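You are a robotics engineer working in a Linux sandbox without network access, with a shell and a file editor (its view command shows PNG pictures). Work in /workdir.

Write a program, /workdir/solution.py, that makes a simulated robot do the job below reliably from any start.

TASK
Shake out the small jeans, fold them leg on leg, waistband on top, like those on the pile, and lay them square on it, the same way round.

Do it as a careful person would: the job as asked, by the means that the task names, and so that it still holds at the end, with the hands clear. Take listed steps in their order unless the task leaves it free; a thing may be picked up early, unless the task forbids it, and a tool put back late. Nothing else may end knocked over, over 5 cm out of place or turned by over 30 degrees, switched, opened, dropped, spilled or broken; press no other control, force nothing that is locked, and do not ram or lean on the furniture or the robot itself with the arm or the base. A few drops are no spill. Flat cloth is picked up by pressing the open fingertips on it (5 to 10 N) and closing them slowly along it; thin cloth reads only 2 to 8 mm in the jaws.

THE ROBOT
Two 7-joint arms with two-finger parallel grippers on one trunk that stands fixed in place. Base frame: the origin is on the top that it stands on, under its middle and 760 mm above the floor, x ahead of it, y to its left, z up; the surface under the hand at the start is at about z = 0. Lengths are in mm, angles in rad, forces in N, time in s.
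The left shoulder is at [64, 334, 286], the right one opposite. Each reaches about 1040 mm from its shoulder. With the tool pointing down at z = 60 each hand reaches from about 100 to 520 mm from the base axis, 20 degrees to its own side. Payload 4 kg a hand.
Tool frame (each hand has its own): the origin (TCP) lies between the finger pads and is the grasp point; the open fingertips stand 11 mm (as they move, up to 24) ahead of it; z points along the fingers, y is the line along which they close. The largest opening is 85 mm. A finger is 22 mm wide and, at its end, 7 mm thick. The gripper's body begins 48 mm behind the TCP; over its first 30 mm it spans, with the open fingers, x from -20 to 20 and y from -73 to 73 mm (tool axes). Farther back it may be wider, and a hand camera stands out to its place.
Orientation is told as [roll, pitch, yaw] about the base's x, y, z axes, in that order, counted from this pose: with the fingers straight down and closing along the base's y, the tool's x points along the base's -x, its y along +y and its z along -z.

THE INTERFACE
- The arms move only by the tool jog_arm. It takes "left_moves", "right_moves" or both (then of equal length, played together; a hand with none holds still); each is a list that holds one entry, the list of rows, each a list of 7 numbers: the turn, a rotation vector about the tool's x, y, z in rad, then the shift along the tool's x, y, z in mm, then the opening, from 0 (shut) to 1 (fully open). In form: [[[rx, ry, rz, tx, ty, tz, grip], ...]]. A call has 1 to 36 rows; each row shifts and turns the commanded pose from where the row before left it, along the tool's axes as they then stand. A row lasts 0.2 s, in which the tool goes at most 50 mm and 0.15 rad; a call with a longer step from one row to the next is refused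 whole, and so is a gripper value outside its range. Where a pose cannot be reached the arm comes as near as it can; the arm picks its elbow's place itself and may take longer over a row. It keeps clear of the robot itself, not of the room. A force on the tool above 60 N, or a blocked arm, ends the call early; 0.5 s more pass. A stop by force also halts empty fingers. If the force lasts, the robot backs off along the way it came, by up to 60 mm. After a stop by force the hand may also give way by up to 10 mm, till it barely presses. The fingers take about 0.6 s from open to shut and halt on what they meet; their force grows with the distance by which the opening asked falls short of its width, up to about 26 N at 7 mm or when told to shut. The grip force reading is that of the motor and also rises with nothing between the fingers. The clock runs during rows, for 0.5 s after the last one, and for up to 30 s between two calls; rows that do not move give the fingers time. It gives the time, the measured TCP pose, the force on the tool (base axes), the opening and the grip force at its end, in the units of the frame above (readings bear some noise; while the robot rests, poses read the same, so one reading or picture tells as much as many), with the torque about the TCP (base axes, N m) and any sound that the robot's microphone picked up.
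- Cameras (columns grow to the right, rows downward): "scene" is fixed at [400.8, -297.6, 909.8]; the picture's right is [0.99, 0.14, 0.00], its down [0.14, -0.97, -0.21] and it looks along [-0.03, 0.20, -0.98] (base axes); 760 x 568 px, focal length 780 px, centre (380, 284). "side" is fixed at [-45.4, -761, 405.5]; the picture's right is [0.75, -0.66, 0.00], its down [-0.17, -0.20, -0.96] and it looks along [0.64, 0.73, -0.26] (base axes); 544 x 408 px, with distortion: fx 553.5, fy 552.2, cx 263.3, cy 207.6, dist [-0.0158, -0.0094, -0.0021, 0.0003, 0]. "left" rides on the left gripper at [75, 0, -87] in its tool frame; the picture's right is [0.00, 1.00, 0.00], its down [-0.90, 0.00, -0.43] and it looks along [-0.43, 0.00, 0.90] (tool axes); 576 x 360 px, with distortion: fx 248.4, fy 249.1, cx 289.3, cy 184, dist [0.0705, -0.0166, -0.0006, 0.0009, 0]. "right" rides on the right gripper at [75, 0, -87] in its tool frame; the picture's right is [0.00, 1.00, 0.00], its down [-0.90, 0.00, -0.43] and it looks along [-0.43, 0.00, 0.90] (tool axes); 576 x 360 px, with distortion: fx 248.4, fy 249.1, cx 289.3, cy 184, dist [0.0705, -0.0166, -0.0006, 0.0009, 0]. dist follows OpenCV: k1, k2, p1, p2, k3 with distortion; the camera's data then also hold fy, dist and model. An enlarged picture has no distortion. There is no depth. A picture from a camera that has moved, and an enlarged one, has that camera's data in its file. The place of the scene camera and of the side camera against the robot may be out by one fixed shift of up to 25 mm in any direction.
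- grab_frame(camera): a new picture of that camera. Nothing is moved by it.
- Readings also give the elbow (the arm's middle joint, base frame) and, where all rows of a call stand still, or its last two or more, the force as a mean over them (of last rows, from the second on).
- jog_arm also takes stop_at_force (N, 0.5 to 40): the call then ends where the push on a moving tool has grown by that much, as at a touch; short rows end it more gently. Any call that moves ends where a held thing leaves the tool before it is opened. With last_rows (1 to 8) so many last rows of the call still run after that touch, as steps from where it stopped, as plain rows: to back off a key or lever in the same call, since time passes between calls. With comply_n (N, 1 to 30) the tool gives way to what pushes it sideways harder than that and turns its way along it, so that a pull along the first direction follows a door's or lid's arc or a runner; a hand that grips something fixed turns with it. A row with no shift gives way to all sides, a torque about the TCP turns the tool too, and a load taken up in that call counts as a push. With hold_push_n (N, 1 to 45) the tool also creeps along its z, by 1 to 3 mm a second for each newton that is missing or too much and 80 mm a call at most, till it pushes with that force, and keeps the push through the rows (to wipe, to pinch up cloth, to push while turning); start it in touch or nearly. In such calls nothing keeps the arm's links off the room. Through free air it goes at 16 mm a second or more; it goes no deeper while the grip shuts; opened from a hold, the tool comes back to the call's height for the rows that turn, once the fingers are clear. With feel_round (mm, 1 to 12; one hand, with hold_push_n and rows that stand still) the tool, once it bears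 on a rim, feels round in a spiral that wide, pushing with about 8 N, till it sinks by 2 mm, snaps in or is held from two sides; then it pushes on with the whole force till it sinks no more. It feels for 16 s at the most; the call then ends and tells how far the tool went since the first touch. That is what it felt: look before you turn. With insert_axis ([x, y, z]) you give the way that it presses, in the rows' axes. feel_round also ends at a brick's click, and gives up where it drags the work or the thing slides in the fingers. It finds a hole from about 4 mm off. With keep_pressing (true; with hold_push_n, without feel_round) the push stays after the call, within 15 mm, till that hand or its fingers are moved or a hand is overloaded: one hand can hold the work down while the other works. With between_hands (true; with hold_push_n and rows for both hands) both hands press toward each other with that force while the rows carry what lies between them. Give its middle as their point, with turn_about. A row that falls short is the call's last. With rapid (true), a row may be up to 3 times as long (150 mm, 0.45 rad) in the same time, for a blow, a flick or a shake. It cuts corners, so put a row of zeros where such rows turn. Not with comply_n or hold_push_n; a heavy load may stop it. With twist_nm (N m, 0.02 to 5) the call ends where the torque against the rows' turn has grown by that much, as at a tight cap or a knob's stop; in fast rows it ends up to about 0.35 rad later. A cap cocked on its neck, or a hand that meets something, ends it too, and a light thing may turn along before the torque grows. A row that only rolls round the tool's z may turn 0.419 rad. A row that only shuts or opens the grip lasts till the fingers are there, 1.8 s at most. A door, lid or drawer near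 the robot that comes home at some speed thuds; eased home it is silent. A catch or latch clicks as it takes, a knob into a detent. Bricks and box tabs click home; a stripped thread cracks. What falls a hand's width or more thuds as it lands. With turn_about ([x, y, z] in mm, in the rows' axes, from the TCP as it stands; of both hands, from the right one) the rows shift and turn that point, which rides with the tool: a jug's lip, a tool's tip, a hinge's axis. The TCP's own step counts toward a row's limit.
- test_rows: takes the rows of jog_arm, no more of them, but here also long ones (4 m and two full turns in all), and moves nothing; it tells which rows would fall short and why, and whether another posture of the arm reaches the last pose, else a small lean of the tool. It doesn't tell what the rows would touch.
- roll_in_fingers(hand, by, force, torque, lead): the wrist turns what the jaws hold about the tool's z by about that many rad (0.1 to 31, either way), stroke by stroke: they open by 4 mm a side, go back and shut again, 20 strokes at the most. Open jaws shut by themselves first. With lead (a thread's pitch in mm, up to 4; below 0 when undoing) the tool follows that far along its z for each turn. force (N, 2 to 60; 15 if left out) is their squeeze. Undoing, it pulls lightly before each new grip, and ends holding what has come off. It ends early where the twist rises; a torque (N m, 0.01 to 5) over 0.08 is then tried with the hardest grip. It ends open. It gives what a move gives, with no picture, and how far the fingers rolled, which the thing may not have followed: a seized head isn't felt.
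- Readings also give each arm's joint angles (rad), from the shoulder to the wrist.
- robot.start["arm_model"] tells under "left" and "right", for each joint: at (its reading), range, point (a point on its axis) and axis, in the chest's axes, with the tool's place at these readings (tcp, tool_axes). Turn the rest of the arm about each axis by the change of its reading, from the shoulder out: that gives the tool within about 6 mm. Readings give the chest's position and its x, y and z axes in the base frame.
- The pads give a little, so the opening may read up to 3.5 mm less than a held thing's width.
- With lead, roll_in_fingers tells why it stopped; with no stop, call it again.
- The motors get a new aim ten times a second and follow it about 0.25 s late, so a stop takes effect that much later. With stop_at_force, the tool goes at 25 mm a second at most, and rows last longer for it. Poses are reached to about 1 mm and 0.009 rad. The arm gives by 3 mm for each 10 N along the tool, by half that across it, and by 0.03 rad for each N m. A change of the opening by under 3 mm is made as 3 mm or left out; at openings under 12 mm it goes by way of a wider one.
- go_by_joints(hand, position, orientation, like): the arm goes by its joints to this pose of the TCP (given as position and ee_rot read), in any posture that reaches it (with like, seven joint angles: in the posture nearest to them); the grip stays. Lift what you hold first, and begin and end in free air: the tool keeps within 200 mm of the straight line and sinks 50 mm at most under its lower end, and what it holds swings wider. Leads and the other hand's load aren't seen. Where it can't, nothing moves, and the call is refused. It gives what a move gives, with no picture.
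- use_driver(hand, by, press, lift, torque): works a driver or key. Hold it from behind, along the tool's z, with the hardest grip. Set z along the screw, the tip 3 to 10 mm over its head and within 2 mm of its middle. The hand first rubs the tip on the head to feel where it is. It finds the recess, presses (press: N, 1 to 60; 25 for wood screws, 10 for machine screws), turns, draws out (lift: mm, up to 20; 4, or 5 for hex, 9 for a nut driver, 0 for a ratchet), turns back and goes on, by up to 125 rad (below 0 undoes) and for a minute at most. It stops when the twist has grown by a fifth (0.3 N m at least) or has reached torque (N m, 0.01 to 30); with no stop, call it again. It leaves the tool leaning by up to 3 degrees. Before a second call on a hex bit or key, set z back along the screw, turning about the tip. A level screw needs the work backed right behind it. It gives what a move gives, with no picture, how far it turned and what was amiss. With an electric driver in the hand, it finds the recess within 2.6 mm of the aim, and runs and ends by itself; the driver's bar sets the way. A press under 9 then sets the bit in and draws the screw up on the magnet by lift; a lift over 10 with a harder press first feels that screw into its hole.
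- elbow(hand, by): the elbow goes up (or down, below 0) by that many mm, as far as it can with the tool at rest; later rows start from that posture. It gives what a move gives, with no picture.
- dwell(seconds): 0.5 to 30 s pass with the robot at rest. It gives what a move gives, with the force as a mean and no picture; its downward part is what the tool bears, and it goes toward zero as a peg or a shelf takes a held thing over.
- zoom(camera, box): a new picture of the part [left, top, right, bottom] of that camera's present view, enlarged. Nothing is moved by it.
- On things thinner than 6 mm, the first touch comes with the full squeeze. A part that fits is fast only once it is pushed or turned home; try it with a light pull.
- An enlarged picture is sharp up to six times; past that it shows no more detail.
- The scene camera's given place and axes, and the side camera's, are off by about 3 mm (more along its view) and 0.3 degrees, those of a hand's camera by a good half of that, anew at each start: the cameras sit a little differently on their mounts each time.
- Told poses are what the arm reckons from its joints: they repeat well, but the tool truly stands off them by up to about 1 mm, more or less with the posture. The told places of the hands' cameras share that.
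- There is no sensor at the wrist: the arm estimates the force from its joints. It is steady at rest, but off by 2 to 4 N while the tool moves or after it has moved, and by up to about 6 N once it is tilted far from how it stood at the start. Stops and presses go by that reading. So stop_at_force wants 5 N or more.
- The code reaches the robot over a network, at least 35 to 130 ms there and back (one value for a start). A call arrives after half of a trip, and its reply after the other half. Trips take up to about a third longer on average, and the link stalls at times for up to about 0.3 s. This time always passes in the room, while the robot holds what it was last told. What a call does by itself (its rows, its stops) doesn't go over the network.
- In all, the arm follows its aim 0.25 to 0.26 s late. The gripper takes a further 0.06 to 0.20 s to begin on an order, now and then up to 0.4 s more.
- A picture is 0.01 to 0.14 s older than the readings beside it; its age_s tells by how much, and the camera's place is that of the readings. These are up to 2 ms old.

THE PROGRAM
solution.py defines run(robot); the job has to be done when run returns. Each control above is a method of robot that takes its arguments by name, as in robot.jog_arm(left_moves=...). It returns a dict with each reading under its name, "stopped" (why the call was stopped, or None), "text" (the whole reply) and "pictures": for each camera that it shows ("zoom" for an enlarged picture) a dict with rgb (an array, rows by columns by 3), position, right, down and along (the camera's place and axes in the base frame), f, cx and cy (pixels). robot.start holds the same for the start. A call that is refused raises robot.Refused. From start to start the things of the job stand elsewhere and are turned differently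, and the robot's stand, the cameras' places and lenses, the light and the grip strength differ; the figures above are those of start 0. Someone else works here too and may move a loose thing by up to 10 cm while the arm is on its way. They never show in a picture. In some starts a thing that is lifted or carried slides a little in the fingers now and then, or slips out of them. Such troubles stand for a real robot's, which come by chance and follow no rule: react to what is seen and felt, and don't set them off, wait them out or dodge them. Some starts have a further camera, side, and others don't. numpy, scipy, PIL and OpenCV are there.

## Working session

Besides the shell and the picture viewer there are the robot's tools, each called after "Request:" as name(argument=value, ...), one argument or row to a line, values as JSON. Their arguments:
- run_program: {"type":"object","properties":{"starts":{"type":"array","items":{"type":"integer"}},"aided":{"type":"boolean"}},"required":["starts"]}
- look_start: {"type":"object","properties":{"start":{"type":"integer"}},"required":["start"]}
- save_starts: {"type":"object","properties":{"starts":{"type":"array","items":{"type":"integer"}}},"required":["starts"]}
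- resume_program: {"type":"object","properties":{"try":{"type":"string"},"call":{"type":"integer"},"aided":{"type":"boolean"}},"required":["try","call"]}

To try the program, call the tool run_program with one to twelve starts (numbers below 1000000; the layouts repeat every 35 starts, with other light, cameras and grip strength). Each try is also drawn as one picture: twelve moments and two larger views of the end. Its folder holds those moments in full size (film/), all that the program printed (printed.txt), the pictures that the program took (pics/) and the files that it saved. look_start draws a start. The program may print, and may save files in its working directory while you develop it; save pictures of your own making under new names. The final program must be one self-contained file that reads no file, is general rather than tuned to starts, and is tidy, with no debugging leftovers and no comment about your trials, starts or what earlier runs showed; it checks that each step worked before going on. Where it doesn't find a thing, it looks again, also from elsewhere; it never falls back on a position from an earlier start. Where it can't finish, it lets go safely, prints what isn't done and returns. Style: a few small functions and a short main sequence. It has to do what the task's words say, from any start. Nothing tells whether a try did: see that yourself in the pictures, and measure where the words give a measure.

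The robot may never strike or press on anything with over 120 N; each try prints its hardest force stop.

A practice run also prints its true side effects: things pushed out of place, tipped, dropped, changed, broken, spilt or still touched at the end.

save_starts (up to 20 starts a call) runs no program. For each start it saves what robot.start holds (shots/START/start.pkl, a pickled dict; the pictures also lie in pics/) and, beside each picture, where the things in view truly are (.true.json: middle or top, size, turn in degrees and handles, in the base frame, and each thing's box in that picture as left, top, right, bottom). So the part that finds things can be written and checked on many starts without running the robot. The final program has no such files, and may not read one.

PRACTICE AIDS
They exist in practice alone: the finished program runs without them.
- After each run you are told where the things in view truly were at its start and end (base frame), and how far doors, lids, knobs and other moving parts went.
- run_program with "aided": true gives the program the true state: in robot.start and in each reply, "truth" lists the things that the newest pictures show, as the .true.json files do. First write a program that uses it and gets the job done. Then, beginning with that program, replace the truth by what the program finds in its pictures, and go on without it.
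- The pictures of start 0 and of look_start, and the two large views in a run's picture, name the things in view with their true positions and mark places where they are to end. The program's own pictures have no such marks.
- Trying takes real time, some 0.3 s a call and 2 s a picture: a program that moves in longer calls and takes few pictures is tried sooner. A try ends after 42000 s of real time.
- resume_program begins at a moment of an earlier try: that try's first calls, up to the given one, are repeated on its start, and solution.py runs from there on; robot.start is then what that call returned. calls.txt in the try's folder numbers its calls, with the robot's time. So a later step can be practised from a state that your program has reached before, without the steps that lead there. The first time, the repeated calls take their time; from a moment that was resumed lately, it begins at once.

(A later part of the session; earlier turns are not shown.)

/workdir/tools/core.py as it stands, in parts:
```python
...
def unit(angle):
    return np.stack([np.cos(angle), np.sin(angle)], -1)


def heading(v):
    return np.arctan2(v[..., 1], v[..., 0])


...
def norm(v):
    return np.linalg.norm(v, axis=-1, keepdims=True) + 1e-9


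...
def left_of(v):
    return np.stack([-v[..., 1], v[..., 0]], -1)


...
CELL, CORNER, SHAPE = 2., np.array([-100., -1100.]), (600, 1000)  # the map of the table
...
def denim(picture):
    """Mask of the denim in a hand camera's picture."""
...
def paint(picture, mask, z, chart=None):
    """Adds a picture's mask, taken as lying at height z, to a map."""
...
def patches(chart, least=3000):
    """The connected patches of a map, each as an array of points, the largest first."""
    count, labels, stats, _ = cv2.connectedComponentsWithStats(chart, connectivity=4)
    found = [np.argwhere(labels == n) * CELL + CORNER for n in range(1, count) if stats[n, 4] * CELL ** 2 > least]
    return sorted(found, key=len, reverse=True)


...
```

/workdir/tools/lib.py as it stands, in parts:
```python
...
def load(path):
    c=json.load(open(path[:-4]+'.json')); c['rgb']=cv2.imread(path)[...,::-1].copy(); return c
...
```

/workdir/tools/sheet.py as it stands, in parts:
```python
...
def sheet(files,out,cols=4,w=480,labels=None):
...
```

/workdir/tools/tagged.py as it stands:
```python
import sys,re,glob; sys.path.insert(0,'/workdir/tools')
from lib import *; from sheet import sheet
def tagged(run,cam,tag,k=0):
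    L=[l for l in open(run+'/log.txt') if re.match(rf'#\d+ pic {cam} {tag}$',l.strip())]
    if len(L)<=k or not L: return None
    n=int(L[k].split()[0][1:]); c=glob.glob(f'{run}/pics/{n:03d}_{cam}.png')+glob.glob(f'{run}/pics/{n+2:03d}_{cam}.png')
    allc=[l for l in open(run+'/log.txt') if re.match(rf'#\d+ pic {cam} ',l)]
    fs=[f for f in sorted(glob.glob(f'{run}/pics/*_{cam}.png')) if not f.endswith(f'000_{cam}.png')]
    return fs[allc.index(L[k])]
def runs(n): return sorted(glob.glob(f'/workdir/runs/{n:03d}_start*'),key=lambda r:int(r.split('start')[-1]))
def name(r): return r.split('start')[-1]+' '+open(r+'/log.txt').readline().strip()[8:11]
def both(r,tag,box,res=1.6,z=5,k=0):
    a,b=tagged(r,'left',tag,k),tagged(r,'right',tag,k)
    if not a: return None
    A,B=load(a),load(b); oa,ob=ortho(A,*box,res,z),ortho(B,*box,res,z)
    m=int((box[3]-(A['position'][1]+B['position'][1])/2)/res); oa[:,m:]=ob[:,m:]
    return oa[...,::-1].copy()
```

```bash
cd /workdir; ls viz | tail -30; cat runs/008_start13/log.txt | cut -c1-260 | head -120; ls runs/008_start13 runs/008_start13/pics
```

```text
a.png
b.png
s1.png
s2.png
s7left.png
s7side.png
variant 10 Grip(width=44,inset=5,push=7,gap=0,onesided=1)
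#1 [8.3/19] swing s0 l:[336,368,400] w85.3 F[1,0,-1] L[25,4] q[-0.2,-0.4,-0.1,2.0,-0.0,1.2,0.1] r:[418,-191,346] w85.3 F[0,0,0] L[0,0] q[-0.3,0.3,-0.8,1.5,0.2,1.4,2.6] 
#2 [16.4/42] swing s0 l:[336,368,400] w85.3 F[1,-1,-1] L[25,4] q[-0.2,-0.4,-0.1,2.0,-0.0,1.2,0.1] r:[426,-96,400] w85.3 F[0,0,0] L[21,13] q[0.3,-0.0,-0.3,1.7,-0.0,1.0,0.0] 
#3 pic left heap
#4 pic right heap
    T {'centre': [518,-37,27],'top_z': 106,'own_corners': [[486,-190,19],[565,-107,24],[607,13,10],[514,-59,6]],'lies_open': 0.26,'neck': [525,4,2]}
#5 [18.7/52] over s0 l:[336,368,400] w85.3 F[1,0,0] L[25,4] q[-0.2,-0.4,-0.1,2.0,-0.0,1.2,0.1] r:[500,-174,139] w60.8 F[0,0,-1] L[0,0] q[0.3,0.6,-0.1,1.7,0.0,0.9,-0.6] 
#6 [20.7/95] down s0 l:[336,368,400] w85.3 F[1,0,0] L[25,4] q[-0.2,-0.4,-0.1,2.0,-0.0,1.2,0.1] r:[501,-176,29] w60.8 F[0,0,0] L[0,0] q[0.3,0.7,-0.1,1.8,0.1,0.6,-0.6] 
#7 [22.1/137] press s0 l:[336,368,400] w85.3 F[1,0,0] L[25,4] q[-0.2,-0.4,-0.1,2.0,-0.0,1.2,0.1] r:[502,-176,24] w61.2 F[0,-1,5] L[0,1] q[0.3,0.8,-0.1,1.8,0.1,0.6,-0.6] 
#8 [25.7/255] close s0 l:[336,368,400] w85.3 F[1,0,0] L[25,4] q[-0.2,-0.4,-0.1,2.0,-0.0,1.2,0.1] r:[503,-174,28] w7.1 F[0,1,7] L[0,0] q[0.3,0.8,-0.1,1.8,0.1,0.6,-0.6] 
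#9 [29.7/388] lift s1 l:[309,330,400] w85.3 F[1,0,-1] L[25,1] q[-0.2,-0.5,-0.1,2.0,-0.1,1.2,0.1] r:[405,62,1056] w6.4 F[2,4,-4] L[73,83] q[0.5,0.1,-0.5,0.6,0.2,0.5,-0.1] 
#10 [30.9/422] wait s1 l:[309,330,400] w85.3 F[1,0,-1] L[25,1] q[-0.2,-0.5,-0.1,2.0,-0.1,1.2,0.1] r:[405,62,1056] w6.4 F[1,4,-4] L[73,83] q[0.5,0.1,-0.5,0.6,0.2,0.5,-0.1] 
#11 [34.7/530] tail s5 l:[358,139,400] w85.3 F[0,2,0] L[23,-7] q[-0.0,-0.2,-0.5,1.8,0.0,1.1,0.0] r:[399,-301,790] w6.4 F[2,2,-2] L[54,-7] q[-0.5,-0.2,-0.5,0.7,0.0,1.7,-0.0] 
#12 pic left tail
    T {'centre': [434,-251,272],'top_z': 802,'own_corners': [[409,-305,769],[493,-20,1],[505,-361,48],[312,-350,140]],'lies_open': 0.25,'neck': [410,-345,93]}
tail [502.9,45.1] [0.1,1.0] 92.8
#14 [37.3/613] over s3 l:[502,40,139] w44.0 F[2,0,0] L[0,0] q[0.3,0.7,-0.4,1.4,0.3,1.0,-0.7] r:[400,-300,790] w6.4 F[2,2,-2] L[54,-7] q[-0.5,-0.2,-0.5,0.7,0.0,1.7,-0.0] 
#15 [38.5/646] down s2 l:[502,39,30] w44.4 F[2,-2,4] L[0,0] q[0.4,0.9,-0.4,1.5,0.4,0.8,-0.7] r:[400,-300,790] w6.4 F[2,2,-2] L[54,-7] q[-0.5,-0.2,-0.5,0.7,0.0,1.7,-0.0] 
#16 [39.9/683] press s2 l:[502,39,29] w44.4 F[2,-1,6] L[0,0] q[0.4,0.9,-0.4,1.5,0.4,0.8,-0.7] r:[400,-300,790] w6.4 F[2,2,-2] L[54,-7] q[-0.5,-0.2,-0.5,0.7,0.0,1.7,-0.0] 
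#17 [42.9/785] close s2 l:[501,22,31] w2.4 F[1,0,6] L[0,0] q[0.4,0.9,-0.4,1.5,0.4,0.8,-0.8] r:[400,-300,790] w6.4 F[2,2,-2] L[54,-7] q[-0.5,-0.2,-0.5,0.7,0.0,1.7,-0.0] 
#18 [44.6/835] test s2 l:[499,20,76] w2.0 F[1,-1,-1] L[0,0] q[0.4,0.8,-0.4,1.5,0.3,0.9,-0.7] r:[400,-300,790] w6.4 F[2,2,-2] L[54,-7] q[-0.5,-0.2,-0.5,0.7,0.0,1.7,-0.0] 
#19 pic left pinched
#20 pic scene pinched
    T {'centre': [436,-248,272],'top_z': 802,'own_corners': [[409,-305,770],[505,-4,3],[515,-326,42],[305,-309,139]],'lies_open': 0.24,'neck': [410,-329,91]}
#21 [47.3/910] both s2 l:[451,20,750] w2.0 F[0,0,-3] L[41,-32] q[0.4,0.1,-0.5,0.6,0.2,1.5,-0.7] r:[400,-300,790] w6.4 F[2,1,-2] L[54,-7] q[-0.5,-0.2,-0.5,0.7,0.0,1.7,-0.0] 
#22 [48.5/938] let go s2 l:[451,19,749] w2.0 F[0,1,-3] L[41,-32] q[0.4,0.1,-0.5,0.6,0.2,1.5,-0.7] r:[400,-300,790] w59.6 F[2,1,0] L[54,-7] q[-0.5,-0.2,-0.5,0.7,0.0,1.7,-0.0] 
#23 [50.9/990] lift s1 l:[400,-60,1062] w2.0 F[-2,2,-3] L[79,-79] q[0.6,0.1,-0.4,0.6,0.4,0.5,-0.2] r:[309,-331,400] w85.3 F[0,0,1] L[30,-11] q[-0.4,-0.6,-0.3,2.0,-0.1,1.1,0.1] 
#24 [52.1/1014] wait s1 l:[400,-59,1062] w2.0 F[-2,2,-3] L[79,-78] q[0.6,0.1,-0.4,0.6,0.4,0.5,-0.2] r:[310,-331,400] w85.3 F[0,0,1] L[30,-11] q[-0.4,-0.6,-0.3,2.0,-0.1,1.1,0.1] 
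#25 [56.2/1097] tail s5 l:[402,301,790] w2.0 F[2,3,-3] L[54,6] q[-0.3,-0.1,-0.4,0.7,0.2,1.7,-0.1] r:[358,-139,400] w85.3 F[0,0,0] L[25,1] q[-0.4,-0.3,-0.9,1.8,-0.0,1.1,0.0] 
#26 pic right tail
    T {'centre': [436,243,271],'top_z': 786,'own_corners': [[432,-109,7],[475,307,745],[283,364,150],[481,348,59]],'lies_open': 0.27,'neck': [410,370,106]}
tail [483.2,-118.8] [-0.1,-1.0] 112.8
#28 [59.5/1162] over s0 l:[402,300,789] w2.0 F[1,3,-3] L[54,6] q[-0.3,-0.1,-0.4,0.7,0.2,1.7,-0.1] r:[484,-114,138] w44.4 F[0,0,0] L[0,0] q[0.0,0.7,-0.8,1.6,0.6,1.0,-1.0] 
#29 [60.7/1183] down s0 l:[402,300,789] w2.0 F[2,2,-3] L[54,6] q[-0.3,-0.1,-0.4,0.7,0.2,1.7,-0.1] r:[483,-114,28] w44.4 F[-2,-1,0] L[0,0] q[0.1,0.9,-0.6,1.7,0.7,0.8,-1.2] 
#30 [62.1/1205] press s0 l:[402,300,789] w2.0 F[2,2,-3] L[54,6] q[-0.3,-0.1,-0.4,0.7,0.2,1.7,-0.1] r:[484,-113,24] w44.8 F[-2,-1,6] L[0,0] q[0.1,0.9,-0.6,1.7,0.7,0.8,-1.2] 
#31 [69.3/1326] close s0 l:[402,300,789] w2.0 F[2,2,-3] L[54,6] q[-0.3,-0.1,-0.4,0.7,0.2,1.7,-0.1] r:[486,-96,27] w8.4 F[0,-2,8] L[0,0] q[0.1,0.9,-0.6,1.7,0.7,0.8,-1.2] 
#32 [71.1/1360] test s0 l:[402,300,789] w2.0 F[2,2,-3] L[54,6] q[-0.3,-0.1,-0.4,0.7,0.2,1.7,-0.1] r:[485,-95,72] w8.4 F[0,1,0] L[0,0] q[0.1,0.8,-0.7,1.7,0.6,0.9,-1.1] 
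#33 pic right pinched
#34 pic scene pinched
    T {'centre': [439,230,272],'top_z': 787,'own_corners': [[438,-99,56],[475,305,746],[297,331,145],[476,280,53]],'lies_open': 0.25,'neck': [424,334,100]}
#35 [74.5/1422] lift2 s1 l:[554,58,800] w2.0 F[-1,2,0] L[66,-16] q[0.3,0.2,-0.8,0.6,0.9,1.3,-0.7] r:[283,59,800] w2.8 F[1,2,-1] L[31,50] q[0.2,0.1,-1.0,0.6,0.2,1.5,-1.1] 
#36 [84.5/1583] shake s1 l:[555,59,800] w2.0 F[0,2,-2] L[66,-16] q[0.3,0.2,-0.8,0.6,0.9,1.3,-0.7] r:[284,59,800] w2.8 F[1,2,-3] L[31,50] q[0.2,0.0,-1.0,0.6,0.2,1.5,-1.1] 
#37 pic side hang
#38 pic scene hang
    T {'centre': [451,59,473],'top_z': 805,'own_corners': [[240,76,790],[620,30,767],[575,146,156],[393,91,113]],'lies_open': 0.14,'neck': [501,55,120]}
#39 [86.9/1620] start s0 l:[555,310,735] w2.0 F[-1,4,-2] L[49,-12] q[-0.8,0.2,-1.1,0.6,0.2,1.5,-0.2] r:[286,310,732] w2.8 F[1,4,-2] L[31,58] q[1.0,0.4,-0.8,0.6,0.9,1.1,-1.5] 
#40 [88.1/1639] wait s0 l:[555,309,735] w2.0 F[0,3,-2] L[49,-12] q[-0.8,0.2,-1.1,0.6,0.2,1.5,-0.2] r:[286,309,734] w2.8 F[1,3,-1] L[31,58] q[1.0,0.4,-0.8,0.6,0.9,1.1,-1.5] 
#41 [94.2/1733] lay s1 l:[557,-404,37] w2.0 F[0,2,0] L[22,-30] q[0.8,1.4,-0.6,0.6,0.9,0.7,-1.3] r:[283,-408,40] w2.8 F[0,1,-1] L[-8,5] q[-0.7,0.6,-0.4,2.4,0.4,0.4,-0.1] 
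#42 [96.2/1760] open s1 l:[556,-405,37] w45.2 F[0,0,1] L[22,-30] q[0.8,1.4,-0.6,0.6,0.9,0.7,-1.3] r:[283,-408,39] w45.6 F[1,1,0] L[-8,5] q[-0.7,0.6,-0.4,2.4,0.4,0.4,-0.1] 
#43 [97.3/1773] off s0 l:[556,-434,135] w45.2 F[-1,0,0] L[26,-36] q[0.9,1.3,-0.6,0.6,0.9,0.6,-1.4] r:[283,-439,140] w45.6 F[-1,0,-2] L[-8,5] q[-1.0,0.3,-0.6,2.2,0.2,0.8,0.2] 
#44 [102.3/1787] look s0 l:[366,165,398] w84.8 F[1,1,0] L[22,-13] q[-1.3,0.4,-2.3,1.8,0.5,1.2,-0.5] r:[353,-274,400] w85.3 F[-1,-1,0] L[25,5] q[-1.0,-0.5,-0.5,1.9,-0.5,1.3,0.7] 
#45 pic left flat
#46 pic right flat
#47 pic scene flat
    T {'centre': [450,-112,8],'top_z': 45,'own_corners': [[222,-419,14],[611,-358,27],[644,184,14],[404,244,28]],'lies_open': 0.82,'neck': [519,219,2]}
#50 [105.8/1799] over s0 l:[634,164,135] w44.4 F[1,-2,-1] L[-1,0] q[-0.2,1.2,-1.4,1.1,1.2,1.6,0.9] r:[611,-334,137] w43.5 F[-1,0,0] L[0,0] q[-2.6,-1.1,-1.7,1.3,-1.1,1.6,-0.7] 
#51 [107.0/1806] down s0 l:[636,164,30] w44.4 F[2,-1,-2] L[0,0] q[-0.2,1.4,-1.3,1.2,1.3,1.4,0.8] r:[611,-334,30] w43.5 F[1,-1,2] L[0,0] q[-2.6,-1.3,-1.8,1.4,-1.3,1.4,-0.6] 
#52 [108.3/1827] press s0 l:[636,164,25] w44.8 F[-1,1,7] L[0,0] q[-0.2,1.4,-1.3,1.2,1.3,1.4,0.8] r:[612,-334,28] w44.0 F[0,-1,6] L[0,0] q[-2.6,-1.3,-1.8,1.4,-1.3,1.4,-0.6] 
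#53 [115.5/1980] close s0 l:[619,168,28] w3.2 F[2,0,7] L[1,0] q[-0.2,1.3,-1.3,1.3,1.3,1.4,0.8] r:[594,-337,29] w8.0 F[2,2,7] L[1,0] q[-2.6,-1.3,-1.8,1.5,-1.3,1.4,-0.5] 
#54 [119.2/2055] fold s0 l:[424,214,39] w3.2 F[1,-7,-1] L[0,0] q[-0.5,1.2,-1.4,2.0,1.3,1.2,0.3] r:[251,-387,40] w7.1 F[3,4,5] L[-12,4] q[-2.6,-1.1,-1.7,2.4,-1.1,1.1,0.3] 
#55 pic left folded held
#56 pic right folded held
#57 pic scene folded held
    T {'centre': [345,-100,11],'top_z': 42,'own_corners': [[216,-418,9],[248,-406,29],[430,234,19],[400,250,24]],'lies_open': 0.5,'neck': [516,213,4]}
#58 [121.0/2105] open s0 l:[424,214,39] w45.6 F[1,-1,-2] L[0,0] q[-0.5,1.2,-1.4,2.0,1.3,1.2,0.3] r:[251,-388,41] w45.2 F[-1,1,1] L[-12,4] q[-2.6,-1.1,-1.7,2.4,-1.1,1.1,0.3] 
#59 [122.2/2127] off s0 l:[400,221,139] w45.6 F[1,-1,-2] L[0,0] q[-0.6,1.0,-1.6,2.0,1.1,1.3,0.4] r:[226,-392,140] w45.2 F[0,0,0] L[-12,4] q[-2.5,-0.8,-1.4,2.4,-0.7,1.3,0.1] 
#60 [124.4/2141] look s0 l:[365,162,400] w85.3 F[0,1,-1] L[22,-12] q[-1.2,0.5,-2.3,1.8,0.6,1.3,-0.7] r:[353,-272,399] w85.3 F[0,0,-1] L[25,4] q[-1.3,-0.6,-0.6,1.9,-0.7,1.5,0.9] 
#61 pic left strip
#62 pic right strip
#63 pic scene strip
    T {'centre': [348,-101,11],'top_z': 40,'own_corners': [[228,-419,9],[250,-420,20],[424,228,22],[396,251,22]],'lies_open': 0.51,'neck': [515,213,3]}
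strip [464.3,239.8] 160.1 [260.8,-445.8] 118.1 710.7
#66 [127.7/2154] over s0 l:[464,236,142] w44.4 F[0,-2,0] L[0,0] q[-0.5,0.9,-1.3,1.8,0.9,1.2,-0.9] r:[267,-441,143] w44.0 F[-1,1,0] L[-13,2] q[-2.7,-0.6,-1.7,2.2,-0.5,1.1,1.1] 
#67 [128.9/2165] down s0 l:[464,234,32] w44.4 F[1,0,-1] L[0,0] q[-0.4,1.0,-1.1,1.9,1.2,1.0,-1.1] r:[268,-442,34] w44.0 F[-1,0,1] L[-13,2] q[-2.9,-0.8,-2.1,2.3,-0.9,0.8,1.3] 
#68 [130.3/2196] press s0 l:[464,233,28] w44.8 F[-1,-1,7] L[0,-1] q[-0.4,1.1,-1.1,1.9,1.2,1.0,-1.1] r:[266,-442,28] w44.0 F[0,0,6] L[-13,3] q[-2.9,-0.8,-2.1,2.3,-0.9,0.8,1.3] 
#69 [132.9/2249] close s0 l:[461,215,30] w0.0 F[0,-2,7] L[0,0] q[-0.4,1.0,-1.1,1.9,1.2,1.0,-1.1] r:[269,-424,29] w2.4 F[-1,-2,7] L[-12,2] q[-2.9,-0.8,-2.1,2.3,-0.9,0.8,1.3] 
#70 [135.8/2305] raise s0 l:[390,47,466] w0.0 F[0,-1,-1] L[0,-1] q[0.1,0.6,-1.4,0.9,0.6,2.0,-1.0] r:[338,-235,375] w2.4 F[-1,0,-2] L[-13,2] q[-1.9,-0.5,-1.5,1.5,-0.4,1.9,0.2] 
#71 [140.3/2415] carry s0 l:[478,413,445] w0.0 F[-1,-3,-2] L[2,0] q[-0.9,0.6,-1.5,1.1,0.6,1.9,1.2] r:[190,433,353] w2.4 F[-1,1,-2] L[-17,44] q[-1.5,-1.0,-1.8,0.9,-1.8,1.5,-2.3] 
#72 [142.2/2451] wait s0 l:[478,413,445] w0.0 F[-1,-3,-2] L[2,0] q[-0.9,0.6,-1.5,1.1,0.6,1.9,1.2] r:[188,434,352] w2.4 F[0,1,-1] L[-17,44] q[-1.5,-1.0,-1.8,0.9,-1.8,1.5,-2.3] 
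#73 pic left over pile
#74 pic right over pile
#75 pic scene over pile
#76 pic side over pile
    T {'centre': [324,92,59],'top_z': 342,'own_corners': [[229,-420,9],[184,465,309],[424,235,22],[394,255,17]],'lies_open': 0.61,'neck': [514,214,2]}
#77 [144.5/2507] lower s0 l:[501,414,306] w0.0 F[1,-1,0] L[2,0] q[-0.9,0.7,-1.4,1.4,0.7,1.5,1.1] r:[200,434,220] w2.4 F[-1,0,0] L[-17,44] q[-1.5,-1.1,-1.9,1.2,-1.9,1.4,-2.0] 
#78 [146.6/2559] hem in s0 l:[501,414,306] w0.0 F[1,0,0] L[2,0] q[-0.9,0.7,-1.4,1.5,0.7,1.5,1.1] r:[337,448,105] w2.4 F[-1,1,-1] L[-17,44] q[-1.8,-1.4,-2.0,0.8,-2.0,1.3,-2.0] 
#79 pic scene hem in
#80 pic side hem in
    T {'centre': [332,94,23],'top_z': 101,'own_corners': [[229,-420,9],[314,478,72],[424,235,22],[394,255,17]],'lies_open': 0.64,'neck': [514,214,2]}
#81 [148.0/2596] open s0 l:[501,414,306] w0.0 F[1,0,0] L[2,0] q[-0.9,0.7,-1.4,1.5,0.7,1.5,1.1] r:[336,448,104] w45.2 F[-1,1,0] L[-17,44] q[-1.8,-1.4,-2.0,0.8,-2.0,1.3,-2.0] 
#82 [149.2/2608] off s0 l:[501,414,305] w0.0 F[1,0,0] L[2,0] q[-0.9,0.7,-1.4,1.5,0.7,1.5,1.1] r:[336,428,204] w45.2 F[-1,1,-1] L[-17,44] q[-1.8,-1.2,-1.9,0.9,-1.9,1.5,-2.0] 
#83 [153.1/2623] away s0 l:[501,414,306] w0.0 F[1,0,0] L[2,0] q[-0.9,0.7,-1.4,1.5,0.7,1.5,1.1] r:[366,123,399] w85.3 F[-1,1,-2] L[2,30] q[-1.6,-0.7,-1.5,1.4,-1.2,1.7,0.8] 
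#84 pic right hem released
    T {'centre': [332,94,22],'top_z': 103,'own_corners': [[229,-420,9],[320,476,65],[424,235,22],[394,255,17]],'lies_open': 0.65,'neck': [514,214,2]}
#85 [156.6/2640] waist over s0 l:[220,388,117] w0.0 F[1,-4,-1] L[-12,-5] q[-1.4,0.7,-1.5,2.4,0.7,1.0,0.9] r:[366,123,399] w85.3 F[-1,1,-2] L[2,30] q[-1.6,-0.7,-1.5,1.4,-1.2,1.7,0.8] 
#86 pic right waist held
#87 pic scene waist held
#88 pic side waist held
    T {'centre': [332,94,22],'top_z': 103,'own_corners': [[229,-420,9],[320,476,65],[424,235,22],[394,255,17]],'lies_open': 0.65,'neck': [514,214,2]}
#89 [158.0/2655] open s0 l:[221,387,117] w45.6 F[0,-4,-1] L[-12,-6] q[-1.3,0.7,-1.5,2.4,0.7,1.0,0.9] r:[366,123,399] w85.3 F[-1,1,-2] L[2,30] q[-1.6,-0.7,-1.5,1.4,-1.2,1.7,0.8] 
#90 [159.2/2661] off s0 l:[211,387,218] w45.6 F[0,1,-2] L[-12,-6] q[-1.7,0.7,-1.9,2.2,0.5,1.3,1.1] r:[366,123,399] w85.3 F[-1,1,-2] L[2,30] q[-1.6,-0.7,-1.5,1.4,-1.2,1.7,0.8] 
#91 [161.4/2667] look s0 l:[318,389,330] w84.8 F[1,0,0] L[24,6] q[-2.6,0.5,-2.7,2.2,0.4,1.0,-0.4] r:[366,123,399] w85.3 F[-1,1,-2] L[2,30] q[-1.6,-0.7,-1.5,1.4,-1.2,1.7,0.8] 
#92 pic left end
#93 pic right end
#94 pic scene end
#95 pic side end
    T {'centre': [332,94,22],'top_z': 103,'own_corners': [[229,-420,9],[320,476,65],[424,235,22],[394,255,17]],'lies_open': 0.65,'neck': [514,214,2]}
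runs/008_start13:
calls.txt
film
film.png
log.txt
pics
printed.txt
solution.py

runs/008_start13/pics:
000_left.json
000_left.png
000_right.json
000_right.png
000_scene.json
000_scene.png
000_side.json
000_side.png
005_left.json
005_left.png
006_right.json
006_right.png
017_left.json
017_left.png
018_zoom.json
018_zoom.png
025_left.json
025_left.png
026_scene.json
026_scene.png
034_right.json
034_right.png
035_zoom.json
035_zoom.png
043_right.json
043_right.png
044_scene.json
044_scene.png
048_side.json
048_side.png
049_scene.json
049_scene.png
058_left.json
058_left.png
059_right.json
059_right.png
060_scene.json
060_scene.png
061_zoom.json
061_zoom.png
062_zoom.json
062_zoom.png
070_left.json
070_left.png
071_right.json
071_right.png
072_scene.json
072_scene.png
076_left.json
076_left.png
077_right.json
077_right.png
078_scene.json
078_scene.png
079_zoom.json
079_zoom.png
080_zoom.json
080_zoom.png
090_left.json
090_left.png
091_right.json
091_right.png
092_scene.json
092_scene.png
093_side.json
093_side.png
096_scene.json
096_scene.png
097_side.json
097_side.png
101_right.json
101_right.png
104_right.json
104_right.png
105_scene.json
105_scene.png
106_side.json
106_side.png
110_left.json
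110_left.png
111_right.json
111_right.png
112_scene.json
112_scene.png
113_side.json
113_side.png
114_zoom.json
114_zoom.png
```

View /workdir/start0/pics/000_scene.png

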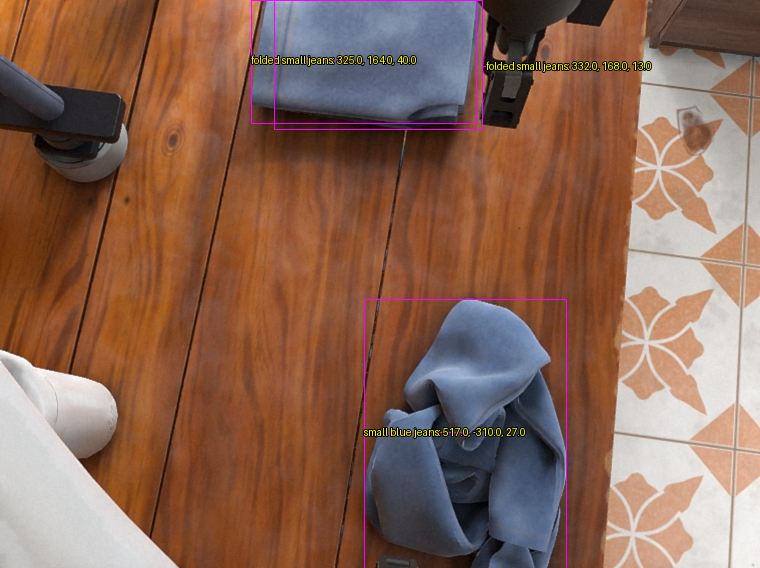

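```bash
cd /workdir; cat > /tmp/v.py <<'E'
import sys; sys.path.insert(0,'/workdir/tools')
from tagged import *
ims=[];labs=[]
for r in runs(8):
    im=both(r,'flat',(100,750,-550,400),1.4)
    if im is not None: ims.append(im); labs.append(name(r))
im=both('/workdir/runs/008_start13','strip',(100,750,-550,400),1.4); ims.append(im); labs.append('13 strip')
sheet(ims,'viz/a.png',2,680,labs)
E
python3 /tmp/v.py
```

```text
(no output)
```

View /workdir/viz/a.png

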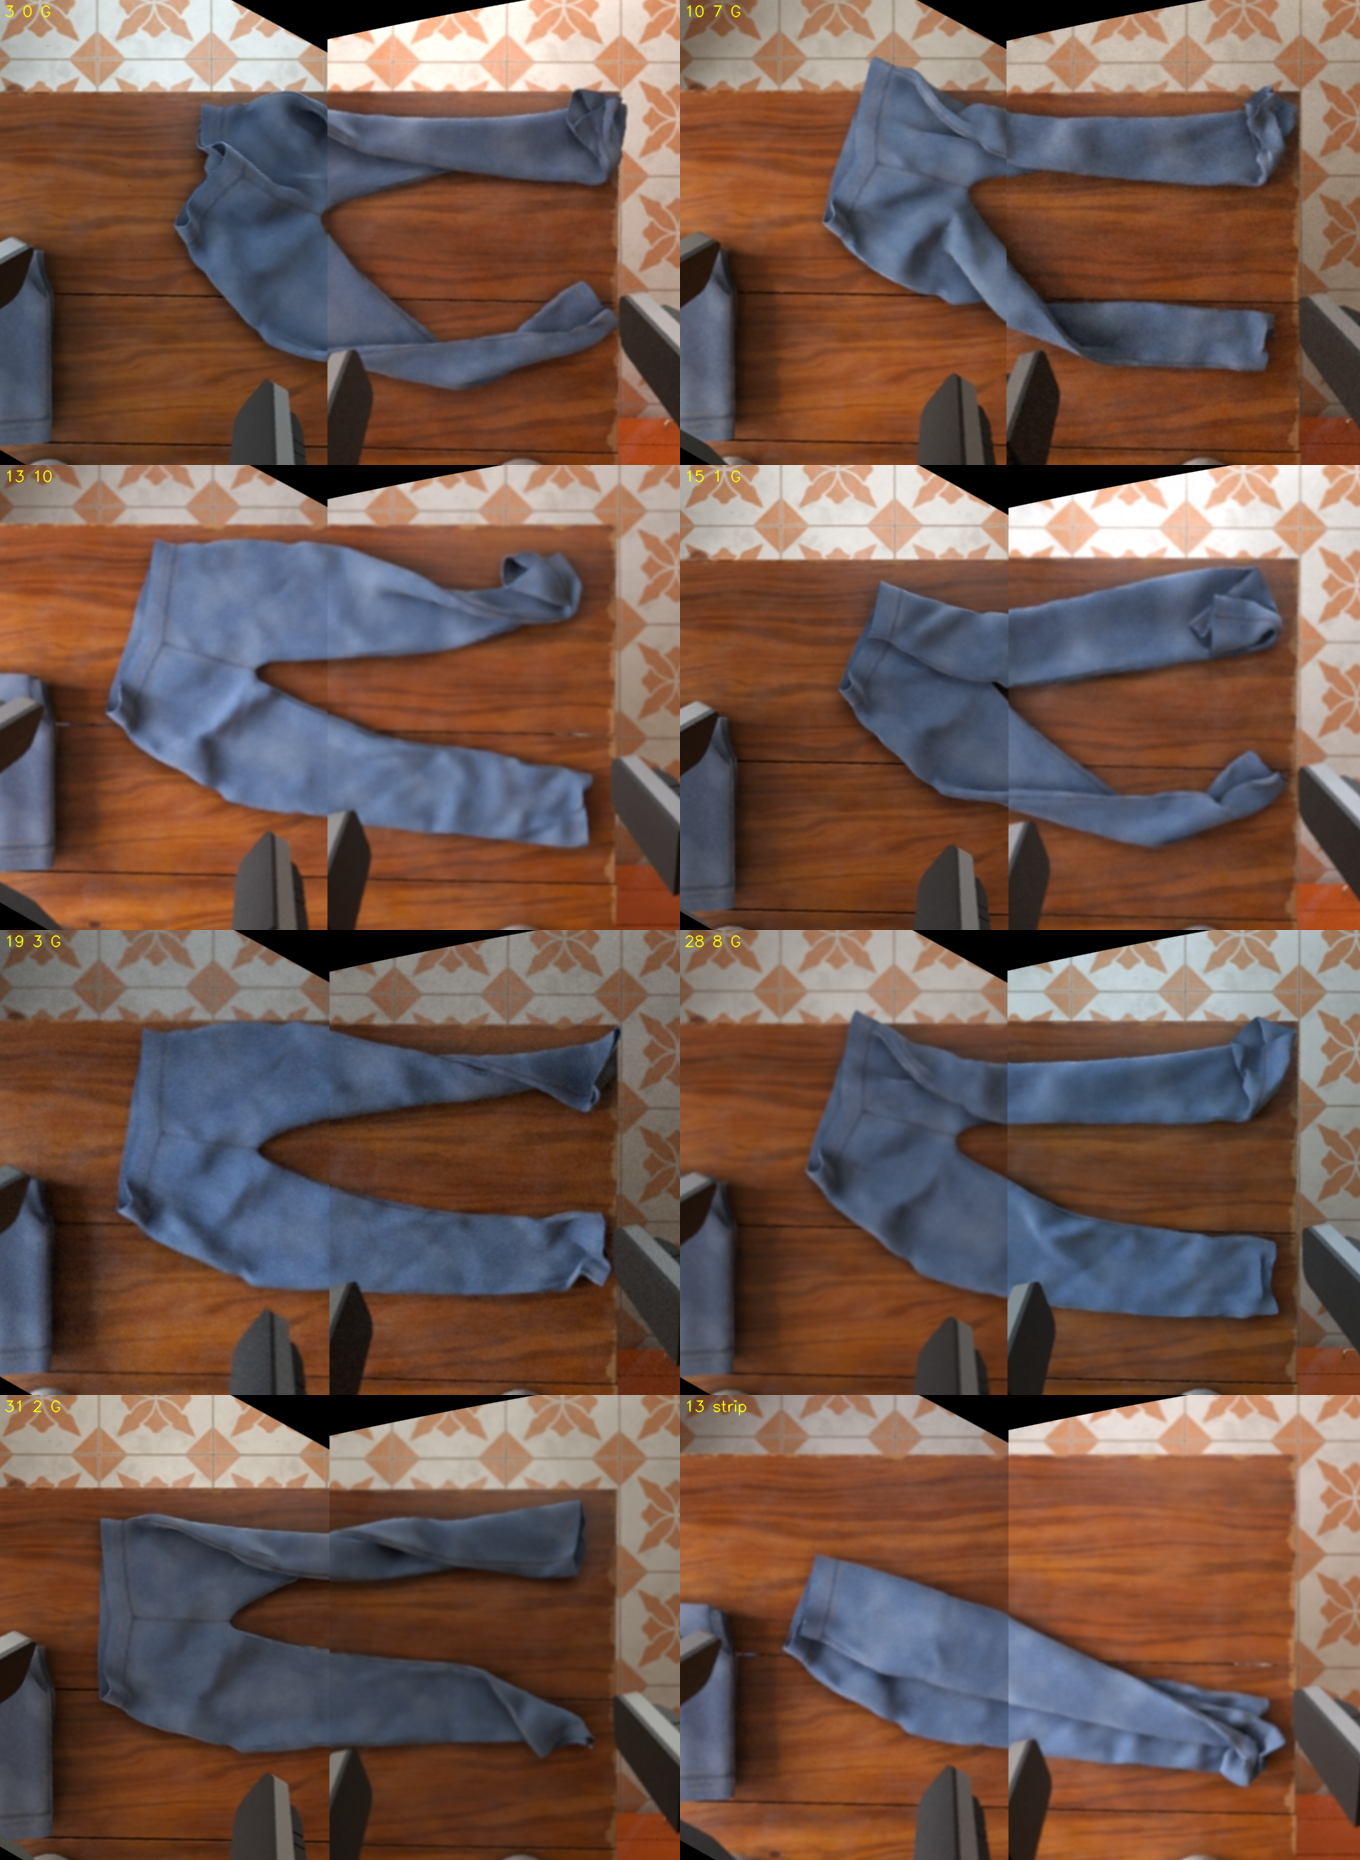

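```bash
cd /workdir; for r in runs/008_*; do echo "== $r"; grep -E "lift2|shake" $r/log.txt | cut -c1-230; tail -2 $r/log.txt | cut -c1-150; done; cat tools/kin.py; sed -n 1,12p runs/008_start13/calls.txt | cut -c1-200; cat runs/008_start13/printed.txt | head -30
```

```text
== runs/008_start10
#35 [74.5/1554] lift2 s1 l:[545,59,800] w7.2 F[3,-1,-2] L[65,-15] q[0.4,0.2,-0.7,0.6,0.9,1.4,-0.7] r:[276,58,800] w4.3 F[0,0,-1] L[29,50] q[0.4,0.0,-0.8,0.6,0.1,1.5,-1.1] 
#36 [80.8/1666] shake s1 l:[545,60,801] w7.2 F[2,-1,-2] L[65,-15] q[0.3,0.2,-0.8,0.6,0.9,1.4,-0.7] r:[276,58,800] w4.3 F[2,1,-1] L[29,50] q[0.4,0.0,-0.8,0.6,0.1,1.5,-1.1] 
#47 pic scene flat
    T {'centre': [450,-141,12],'top_z': 45,'own_corners': [[284,-428,2],[578,-400,22],[657,133,19],[432,197,25]],'lies_open': 0.61,'neck': [552,170,2]
== runs/008_start13
#35 [74.5/1422] lift2 s1 l:[554,58,800] w2.0 F[-1,2,0] L[66,-16] q[0.3,0.2,-0.8,0.6,0.9,1.3,-0.7] r:[283,59,800] w2.8 F[1,2,-1] L[31,50] q[0.2,0.1,-1.0,0.6,0.2,1.5,-1.1] 
#36 [84.5/1583] shake s1 l:[555,59,800] w2.0 F[0,2,-2] L[66,-16] q[0.3,0.2,-0.8,0.6,0.9,1.3,-0.7] r:[284,59,800] w2.8 F[1,2,-3] L[31,50] q[0.2,0.0,-1.0,0.6,0.2,1.5,-1.1] 
#95 pic side end
    T {'centre': [332,94,22],'top_z': 103,'own_corners': [[229,-420,9],[320,476,65],[424,235,22],[394,255,17]],'lies_open': 0.65,'neck': [514,214,2]}
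== runs/008_start15
#21 [56.4/1223] lift2 s1 l:[545,61,798] w8.4 F[2,-2,0] L[56,-32] q[0.2,0.2,-0.5,0.6,0.2,1.3,-0.6] r:[273,59,800] w5.6 F[1,-2,-3] L[52,34] q[-0.8,-0.3,-1.6,0.6,0.0,1.5,-0.9] 
#22 [62.1/1367] shake s1 l:[544,60,800] w8.4 F[2,0,0] L[56,-32] q[0.2,0.2,-0.5,0.6,0.2,1.3,-0.6] r:[274,59,800] w5.6 F[-1,1,-2] L[52,34] q[-0.8,-0.3,-1.4,0.6,-0.1,1.5,-0.8] 
#33 pic scene flat
    T {'centre': [427,-160,10],'top_z': 41,'own_corners': [[318,-429,38],[534,-343,27],[511,140,15],[435,176,26]],'lies_open': 0.61,'neck': [549,133,2
== runs/008_start16
#21 [54.9/1199] lift2 s1 l:[543,58,800] w0.0 F[-1,0,2] L[56,-32] q[0.2,0.2,-0.4,0.6,0.2,1.3,-0.6] r:[275,60,800] w6.3 F[0,-2,-1] L[52,34] q[-0.8,-0.3,-1.5,0.6,0.0,1.5,-0.9] stopped in row 11 (left hand): the held thing left the to
core.Trouble: stopped in row 11 (left hand): the held thing left the tool; the commanded pose is now the measured one

== runs/008_start19
#21 [50.1/933] lift2 s1 l:[544,57,798] w5.3 F[1,1,1] L[56,-33] q[0.4,0.1,-0.2,0.6,0.0,1.2,-0.5] r:[275,58,800] w5.3 F[1,-1,0] L[52,34] q[-0.7,-0.2,-1.5,0.6,0.1,1.5,-0.9] 
#22 [56.5/1096] shake s1 l:[543,58,800] w5.3 F[1,0,0] L[56,-33] q[0.3,0.1,-0.2,0.6,0.0,1.3,-0.5] r:[274,59,800] w5.3 F[2,0,1] L[52,34] q[-0.7,-0.3,-1.4,0.6,-0.0,1.5,-0.9] 
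#33 pic scene flat
    T {'centre': [434,-125,9],'top_z': 39,'own_corners': [[262,-434,27],[579,-450,39],[603,196,16],[357,224,28]],'lies_open': 0.77,'neck': [473,218,2]
== runs/008_start24
core.Trouble: stopped in row 2 (left hand): the held thing left the tool; the commanded pose is now the measured one

== runs/008_start27
core.Trouble: stopped in row 2 (left hand): the held thing left the tool; the commanded pose is now the measured one

== runs/008_start28
#35 [72.4/1563] lift2 s1 l:[545,60,800] w5.1 F[0,1,-2] L[65,-15] q[0.3,0.2,-0.8,0.6,0.9,1.4,-0.7] r:[276,61,799] w5.1 F[-1,0,0] L[29,50] q[0.5,0.0,-0.6,0.6,0.1,1.5,-1.1] 
#36 [76.9/1640] shake s1 l:[545,60,800] w5.1 F[0,0,-2] L[65,-15] q[0.3,0.2,-0.8,0.6,0.9,1.4,-0.7] r:[275,62,799] w5.1 F[2,1,-1] L[29,50] q[0.5,0.0,-0.6,0.6,0.1,1.5,-1.1] 
#47 pic scene flat
    T {'centre': [431,-132,9],'top_z': 52,'own_corners': [[221,-435,6],[579,-411,24],[617,159,37],[410,215,29]],'lies_open': 0.75,'neck': [523,189,2]}
== runs/008_start3
#21 [49.7/1014] lift2 s1 l:[544,56,800] w7.6 F[2,2,-1] L[54,-37] q[0.2,0.2,-0.4,0.6,-0.0,1.3,-0.5] r:[275,59,799] w6.1 F[-3,0,-3] L[52,34] q[-0.7,-0.3,-1.5,0.6,0.0,1.5,-0.9] 
#22 [55.1/1187] shake s1 l:[545,56,799] w7.6 F[1,2,-3] L[54,-37] q[0.1,0.2,-0.5,0.6,0.0,1.2,-0.5] r:[276,59,799] w6.1 F[-1,0,1] L[52,34] q[-0.8,-0.3,-1.4,0.6,-0.1,1.5,-0.8] 
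#33 pic scene flat
    T {'centre': [429,-179,11],'top_z': 61,'own_corners': [[315,-447,25],[591,-436,25],[599,115,16],[430,150,26]],'lies_open': 0.63,'neck': [509,112,3
== runs/008_start31
#21 [46.5/875] lift2 s1 l:[548,60,800] w2.8 F[1,1,-2] L[53,-38] q[0.3,0.2,-0.2,0.6,-0.2,1.3,-0.5] r:[274,59,798] w5.6 F[-1,0,-1] L[52,34] q[-0.7,-0.3,-1.5,0.6,-0.0,1.5,-0.9] 
#22 [51.9/1000] shake s1 l:[548,60,800] w2.8 F[1,2,-2] L[53,-38] q[0.3,0.2,-0.2,0.6,-0.1,1.3,-0.5] r:[274,59,799] w5.6 F[1,0,-2] L[52,34] q[-0.7,-0.3,-1.4,0.6,-0.1,1.5,-0.8] 
#33 pic scene flat
    T {'centre': [429,-85,9],'top_z': 39,'own_corners': [[266,-426,13],[576,-419,11],[573,254,17],[328,249,27]],'lies_open': 0.71,'neck': [444,259,2]}
== runs/008_start33
core.Trouble: stopped in row 14 (right hand): the held thing left the tool; the commanded pose is now the measured one

== runs/008_start34
core.Trouble: stopped in row 5 (left hand): the held thing left the tool; the commanded pose is now the measured one

import numpy as np
from scipy.spatial.transform import Rotation as Rot
R0=np.diag([-1.,1,-1])
def rv(v):
    t=np.linalg.norm(v)
    if t<1e-12: return np.eye(3)
    k=v/t; K=np.array([[0,-k[2],k[1]],[k[2],0,-k[0]],[-k[1],k[0],0]])
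    return np.eye(3)+np.sin(t)*K+(1-np.cos(t))*K@K
class Arm:
    def __init__(s,start,h):
        m=start['arm_model'][h]; c=np.array(start['chest position'])
        s.at=np.array(m['at']); s.rng=np.array(m['range']); s.P=np.array(m['point'])+c; s.A=np.array(m['axis']); s.A/=np.linalg.norm(s.A,axis=1)[:,None]
        s.tcp=np.array(m['tcp'])+c; s.R=np.array(m['tool_axes']).T
    def fk(s,q):
        R=np.eye(3); t=np.zeros(3); P=[];A=[]
        for i in range(7):
            p=R@s.P[i]+t; a=R@s.A[i]; P.append(p);A.append(a)
            Q=rv(a*(q[i]-s.at[i])); R=Q@R; t=Q@(t-p)+p
        return R@s.tcp+t,R@s.R,np.array(P),np.array(A)
    def ik(s,p,R,q,it=60):
        q=np.array(q,float)
        for _ in range(it):
            t,Q,P,A=s.fk(q)
            e=np.r_[(p-t)/300,Rot.from_matrix(R@Q.T).as_rotvec()]
            if np.abs(e).max()<2e-3: break
            J=np.vstack([np.cross(A,t-P).T/300,A.T])
            dq=J.T@np.linalg.solve(J@J.T+1e-3*np.eye(6),e)
            dq*=min(1,0.3/np.abs(dq).max())
            q=np.clip(q+dq,s.rng[:,0]+.03,s.rng[:,1]-.03)
        return q,np.abs(e).max()
1 8.3 s go_by_joints
2 16.4 s go_by_joints
3 16.5 s grab_frame
4 16.6 s grab_frame
5 18.7 s jog_arm
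6 20.7 s jog_arm
7 22.1 s jog_arm
8 25.7 s jog_arm
9 29.7 s jog_arm
10 30.9 s jog_arm
11 34.7 s jog_arm
12 34.8 s grab_frame
```

```bash
cd /workdir; cat >> tools/core.py <<'E'


def square_end(points, way):
    """The straight edge that ends a patch toward way: its outward normal, its right and left corner."""
    def length(normal):
        s = points @ normal
        return (s > s.max() - 22).sum()

    normal = max(unit(heading(way) + np.radians(np.arange(-50, 51, 2))), key=length)
    corners = [points[np.argmax(points @ (1.3 * normal + side * left_of(normal)))] for side in (-1, 1)]
    return normal, corners[0], corners[1]
E
cat > /tmp/v.py <<'E'
import sys; sys.path.insert(0,'/workdir/tools')
from tagged import *; from core import *
PC={3:(275,414),10:(275,414),13:(325,414),15:(275,414),19:(275,414),28:(275,414),31:(275,414)}
ims=[];labs=[]
for r in runs(8):
    box=(100,750,-550,400); im=both(r,'flat',box,1.4)
    if im is None: continue
    C=np.array(PC[int(r.split('start')[1])]); ch=None
    p=load(tagged(r,'left','flat')); ch=paint(p,denim(p),8,ch)
    i,j=((C-CORNER)/CELL).astype(int); ch[max(i-85,0):i+85,j-62:j+90]=0
    P=patches(ch)[0]; n,a,b=square_end(P,np.array([0,1.]))
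    px=lambda q:(int((400-q[1])/1.4),int((750-q[0])/1.4))
    for q in(a,b): cv2.circle(im,px(q),4,(0,0,255),-1)
    cv2.line(im,px((a+b)/2),px((a+b)/2+40*n),(0,255,0),2); print(name(r),a,b,norm(a-b))
    ims.append(im[:,:380]); labs.append(name(r))
sheet(ims,'viz/a.png',4,340,labs)
E
python3 /tmp/v.py
```

```text
3 0 G [432. 158.] [ 208. -218.] [437.66653973]
10 7 G [670. 132.] [438. 200.] [241.76021178]
13 10  [644. 182.] [402. 252.] [251.92062242]
15 1 G [436. 178.] [ 216. -258.] [488.36052257]
19 3 G [612. 196.] [358. 238.] [257.44902408]
28 8 G [638. 156.] [410. 224.] [237.92435773]
31 2 G [576. 256.] [324. 258.] [252.00793638]
```

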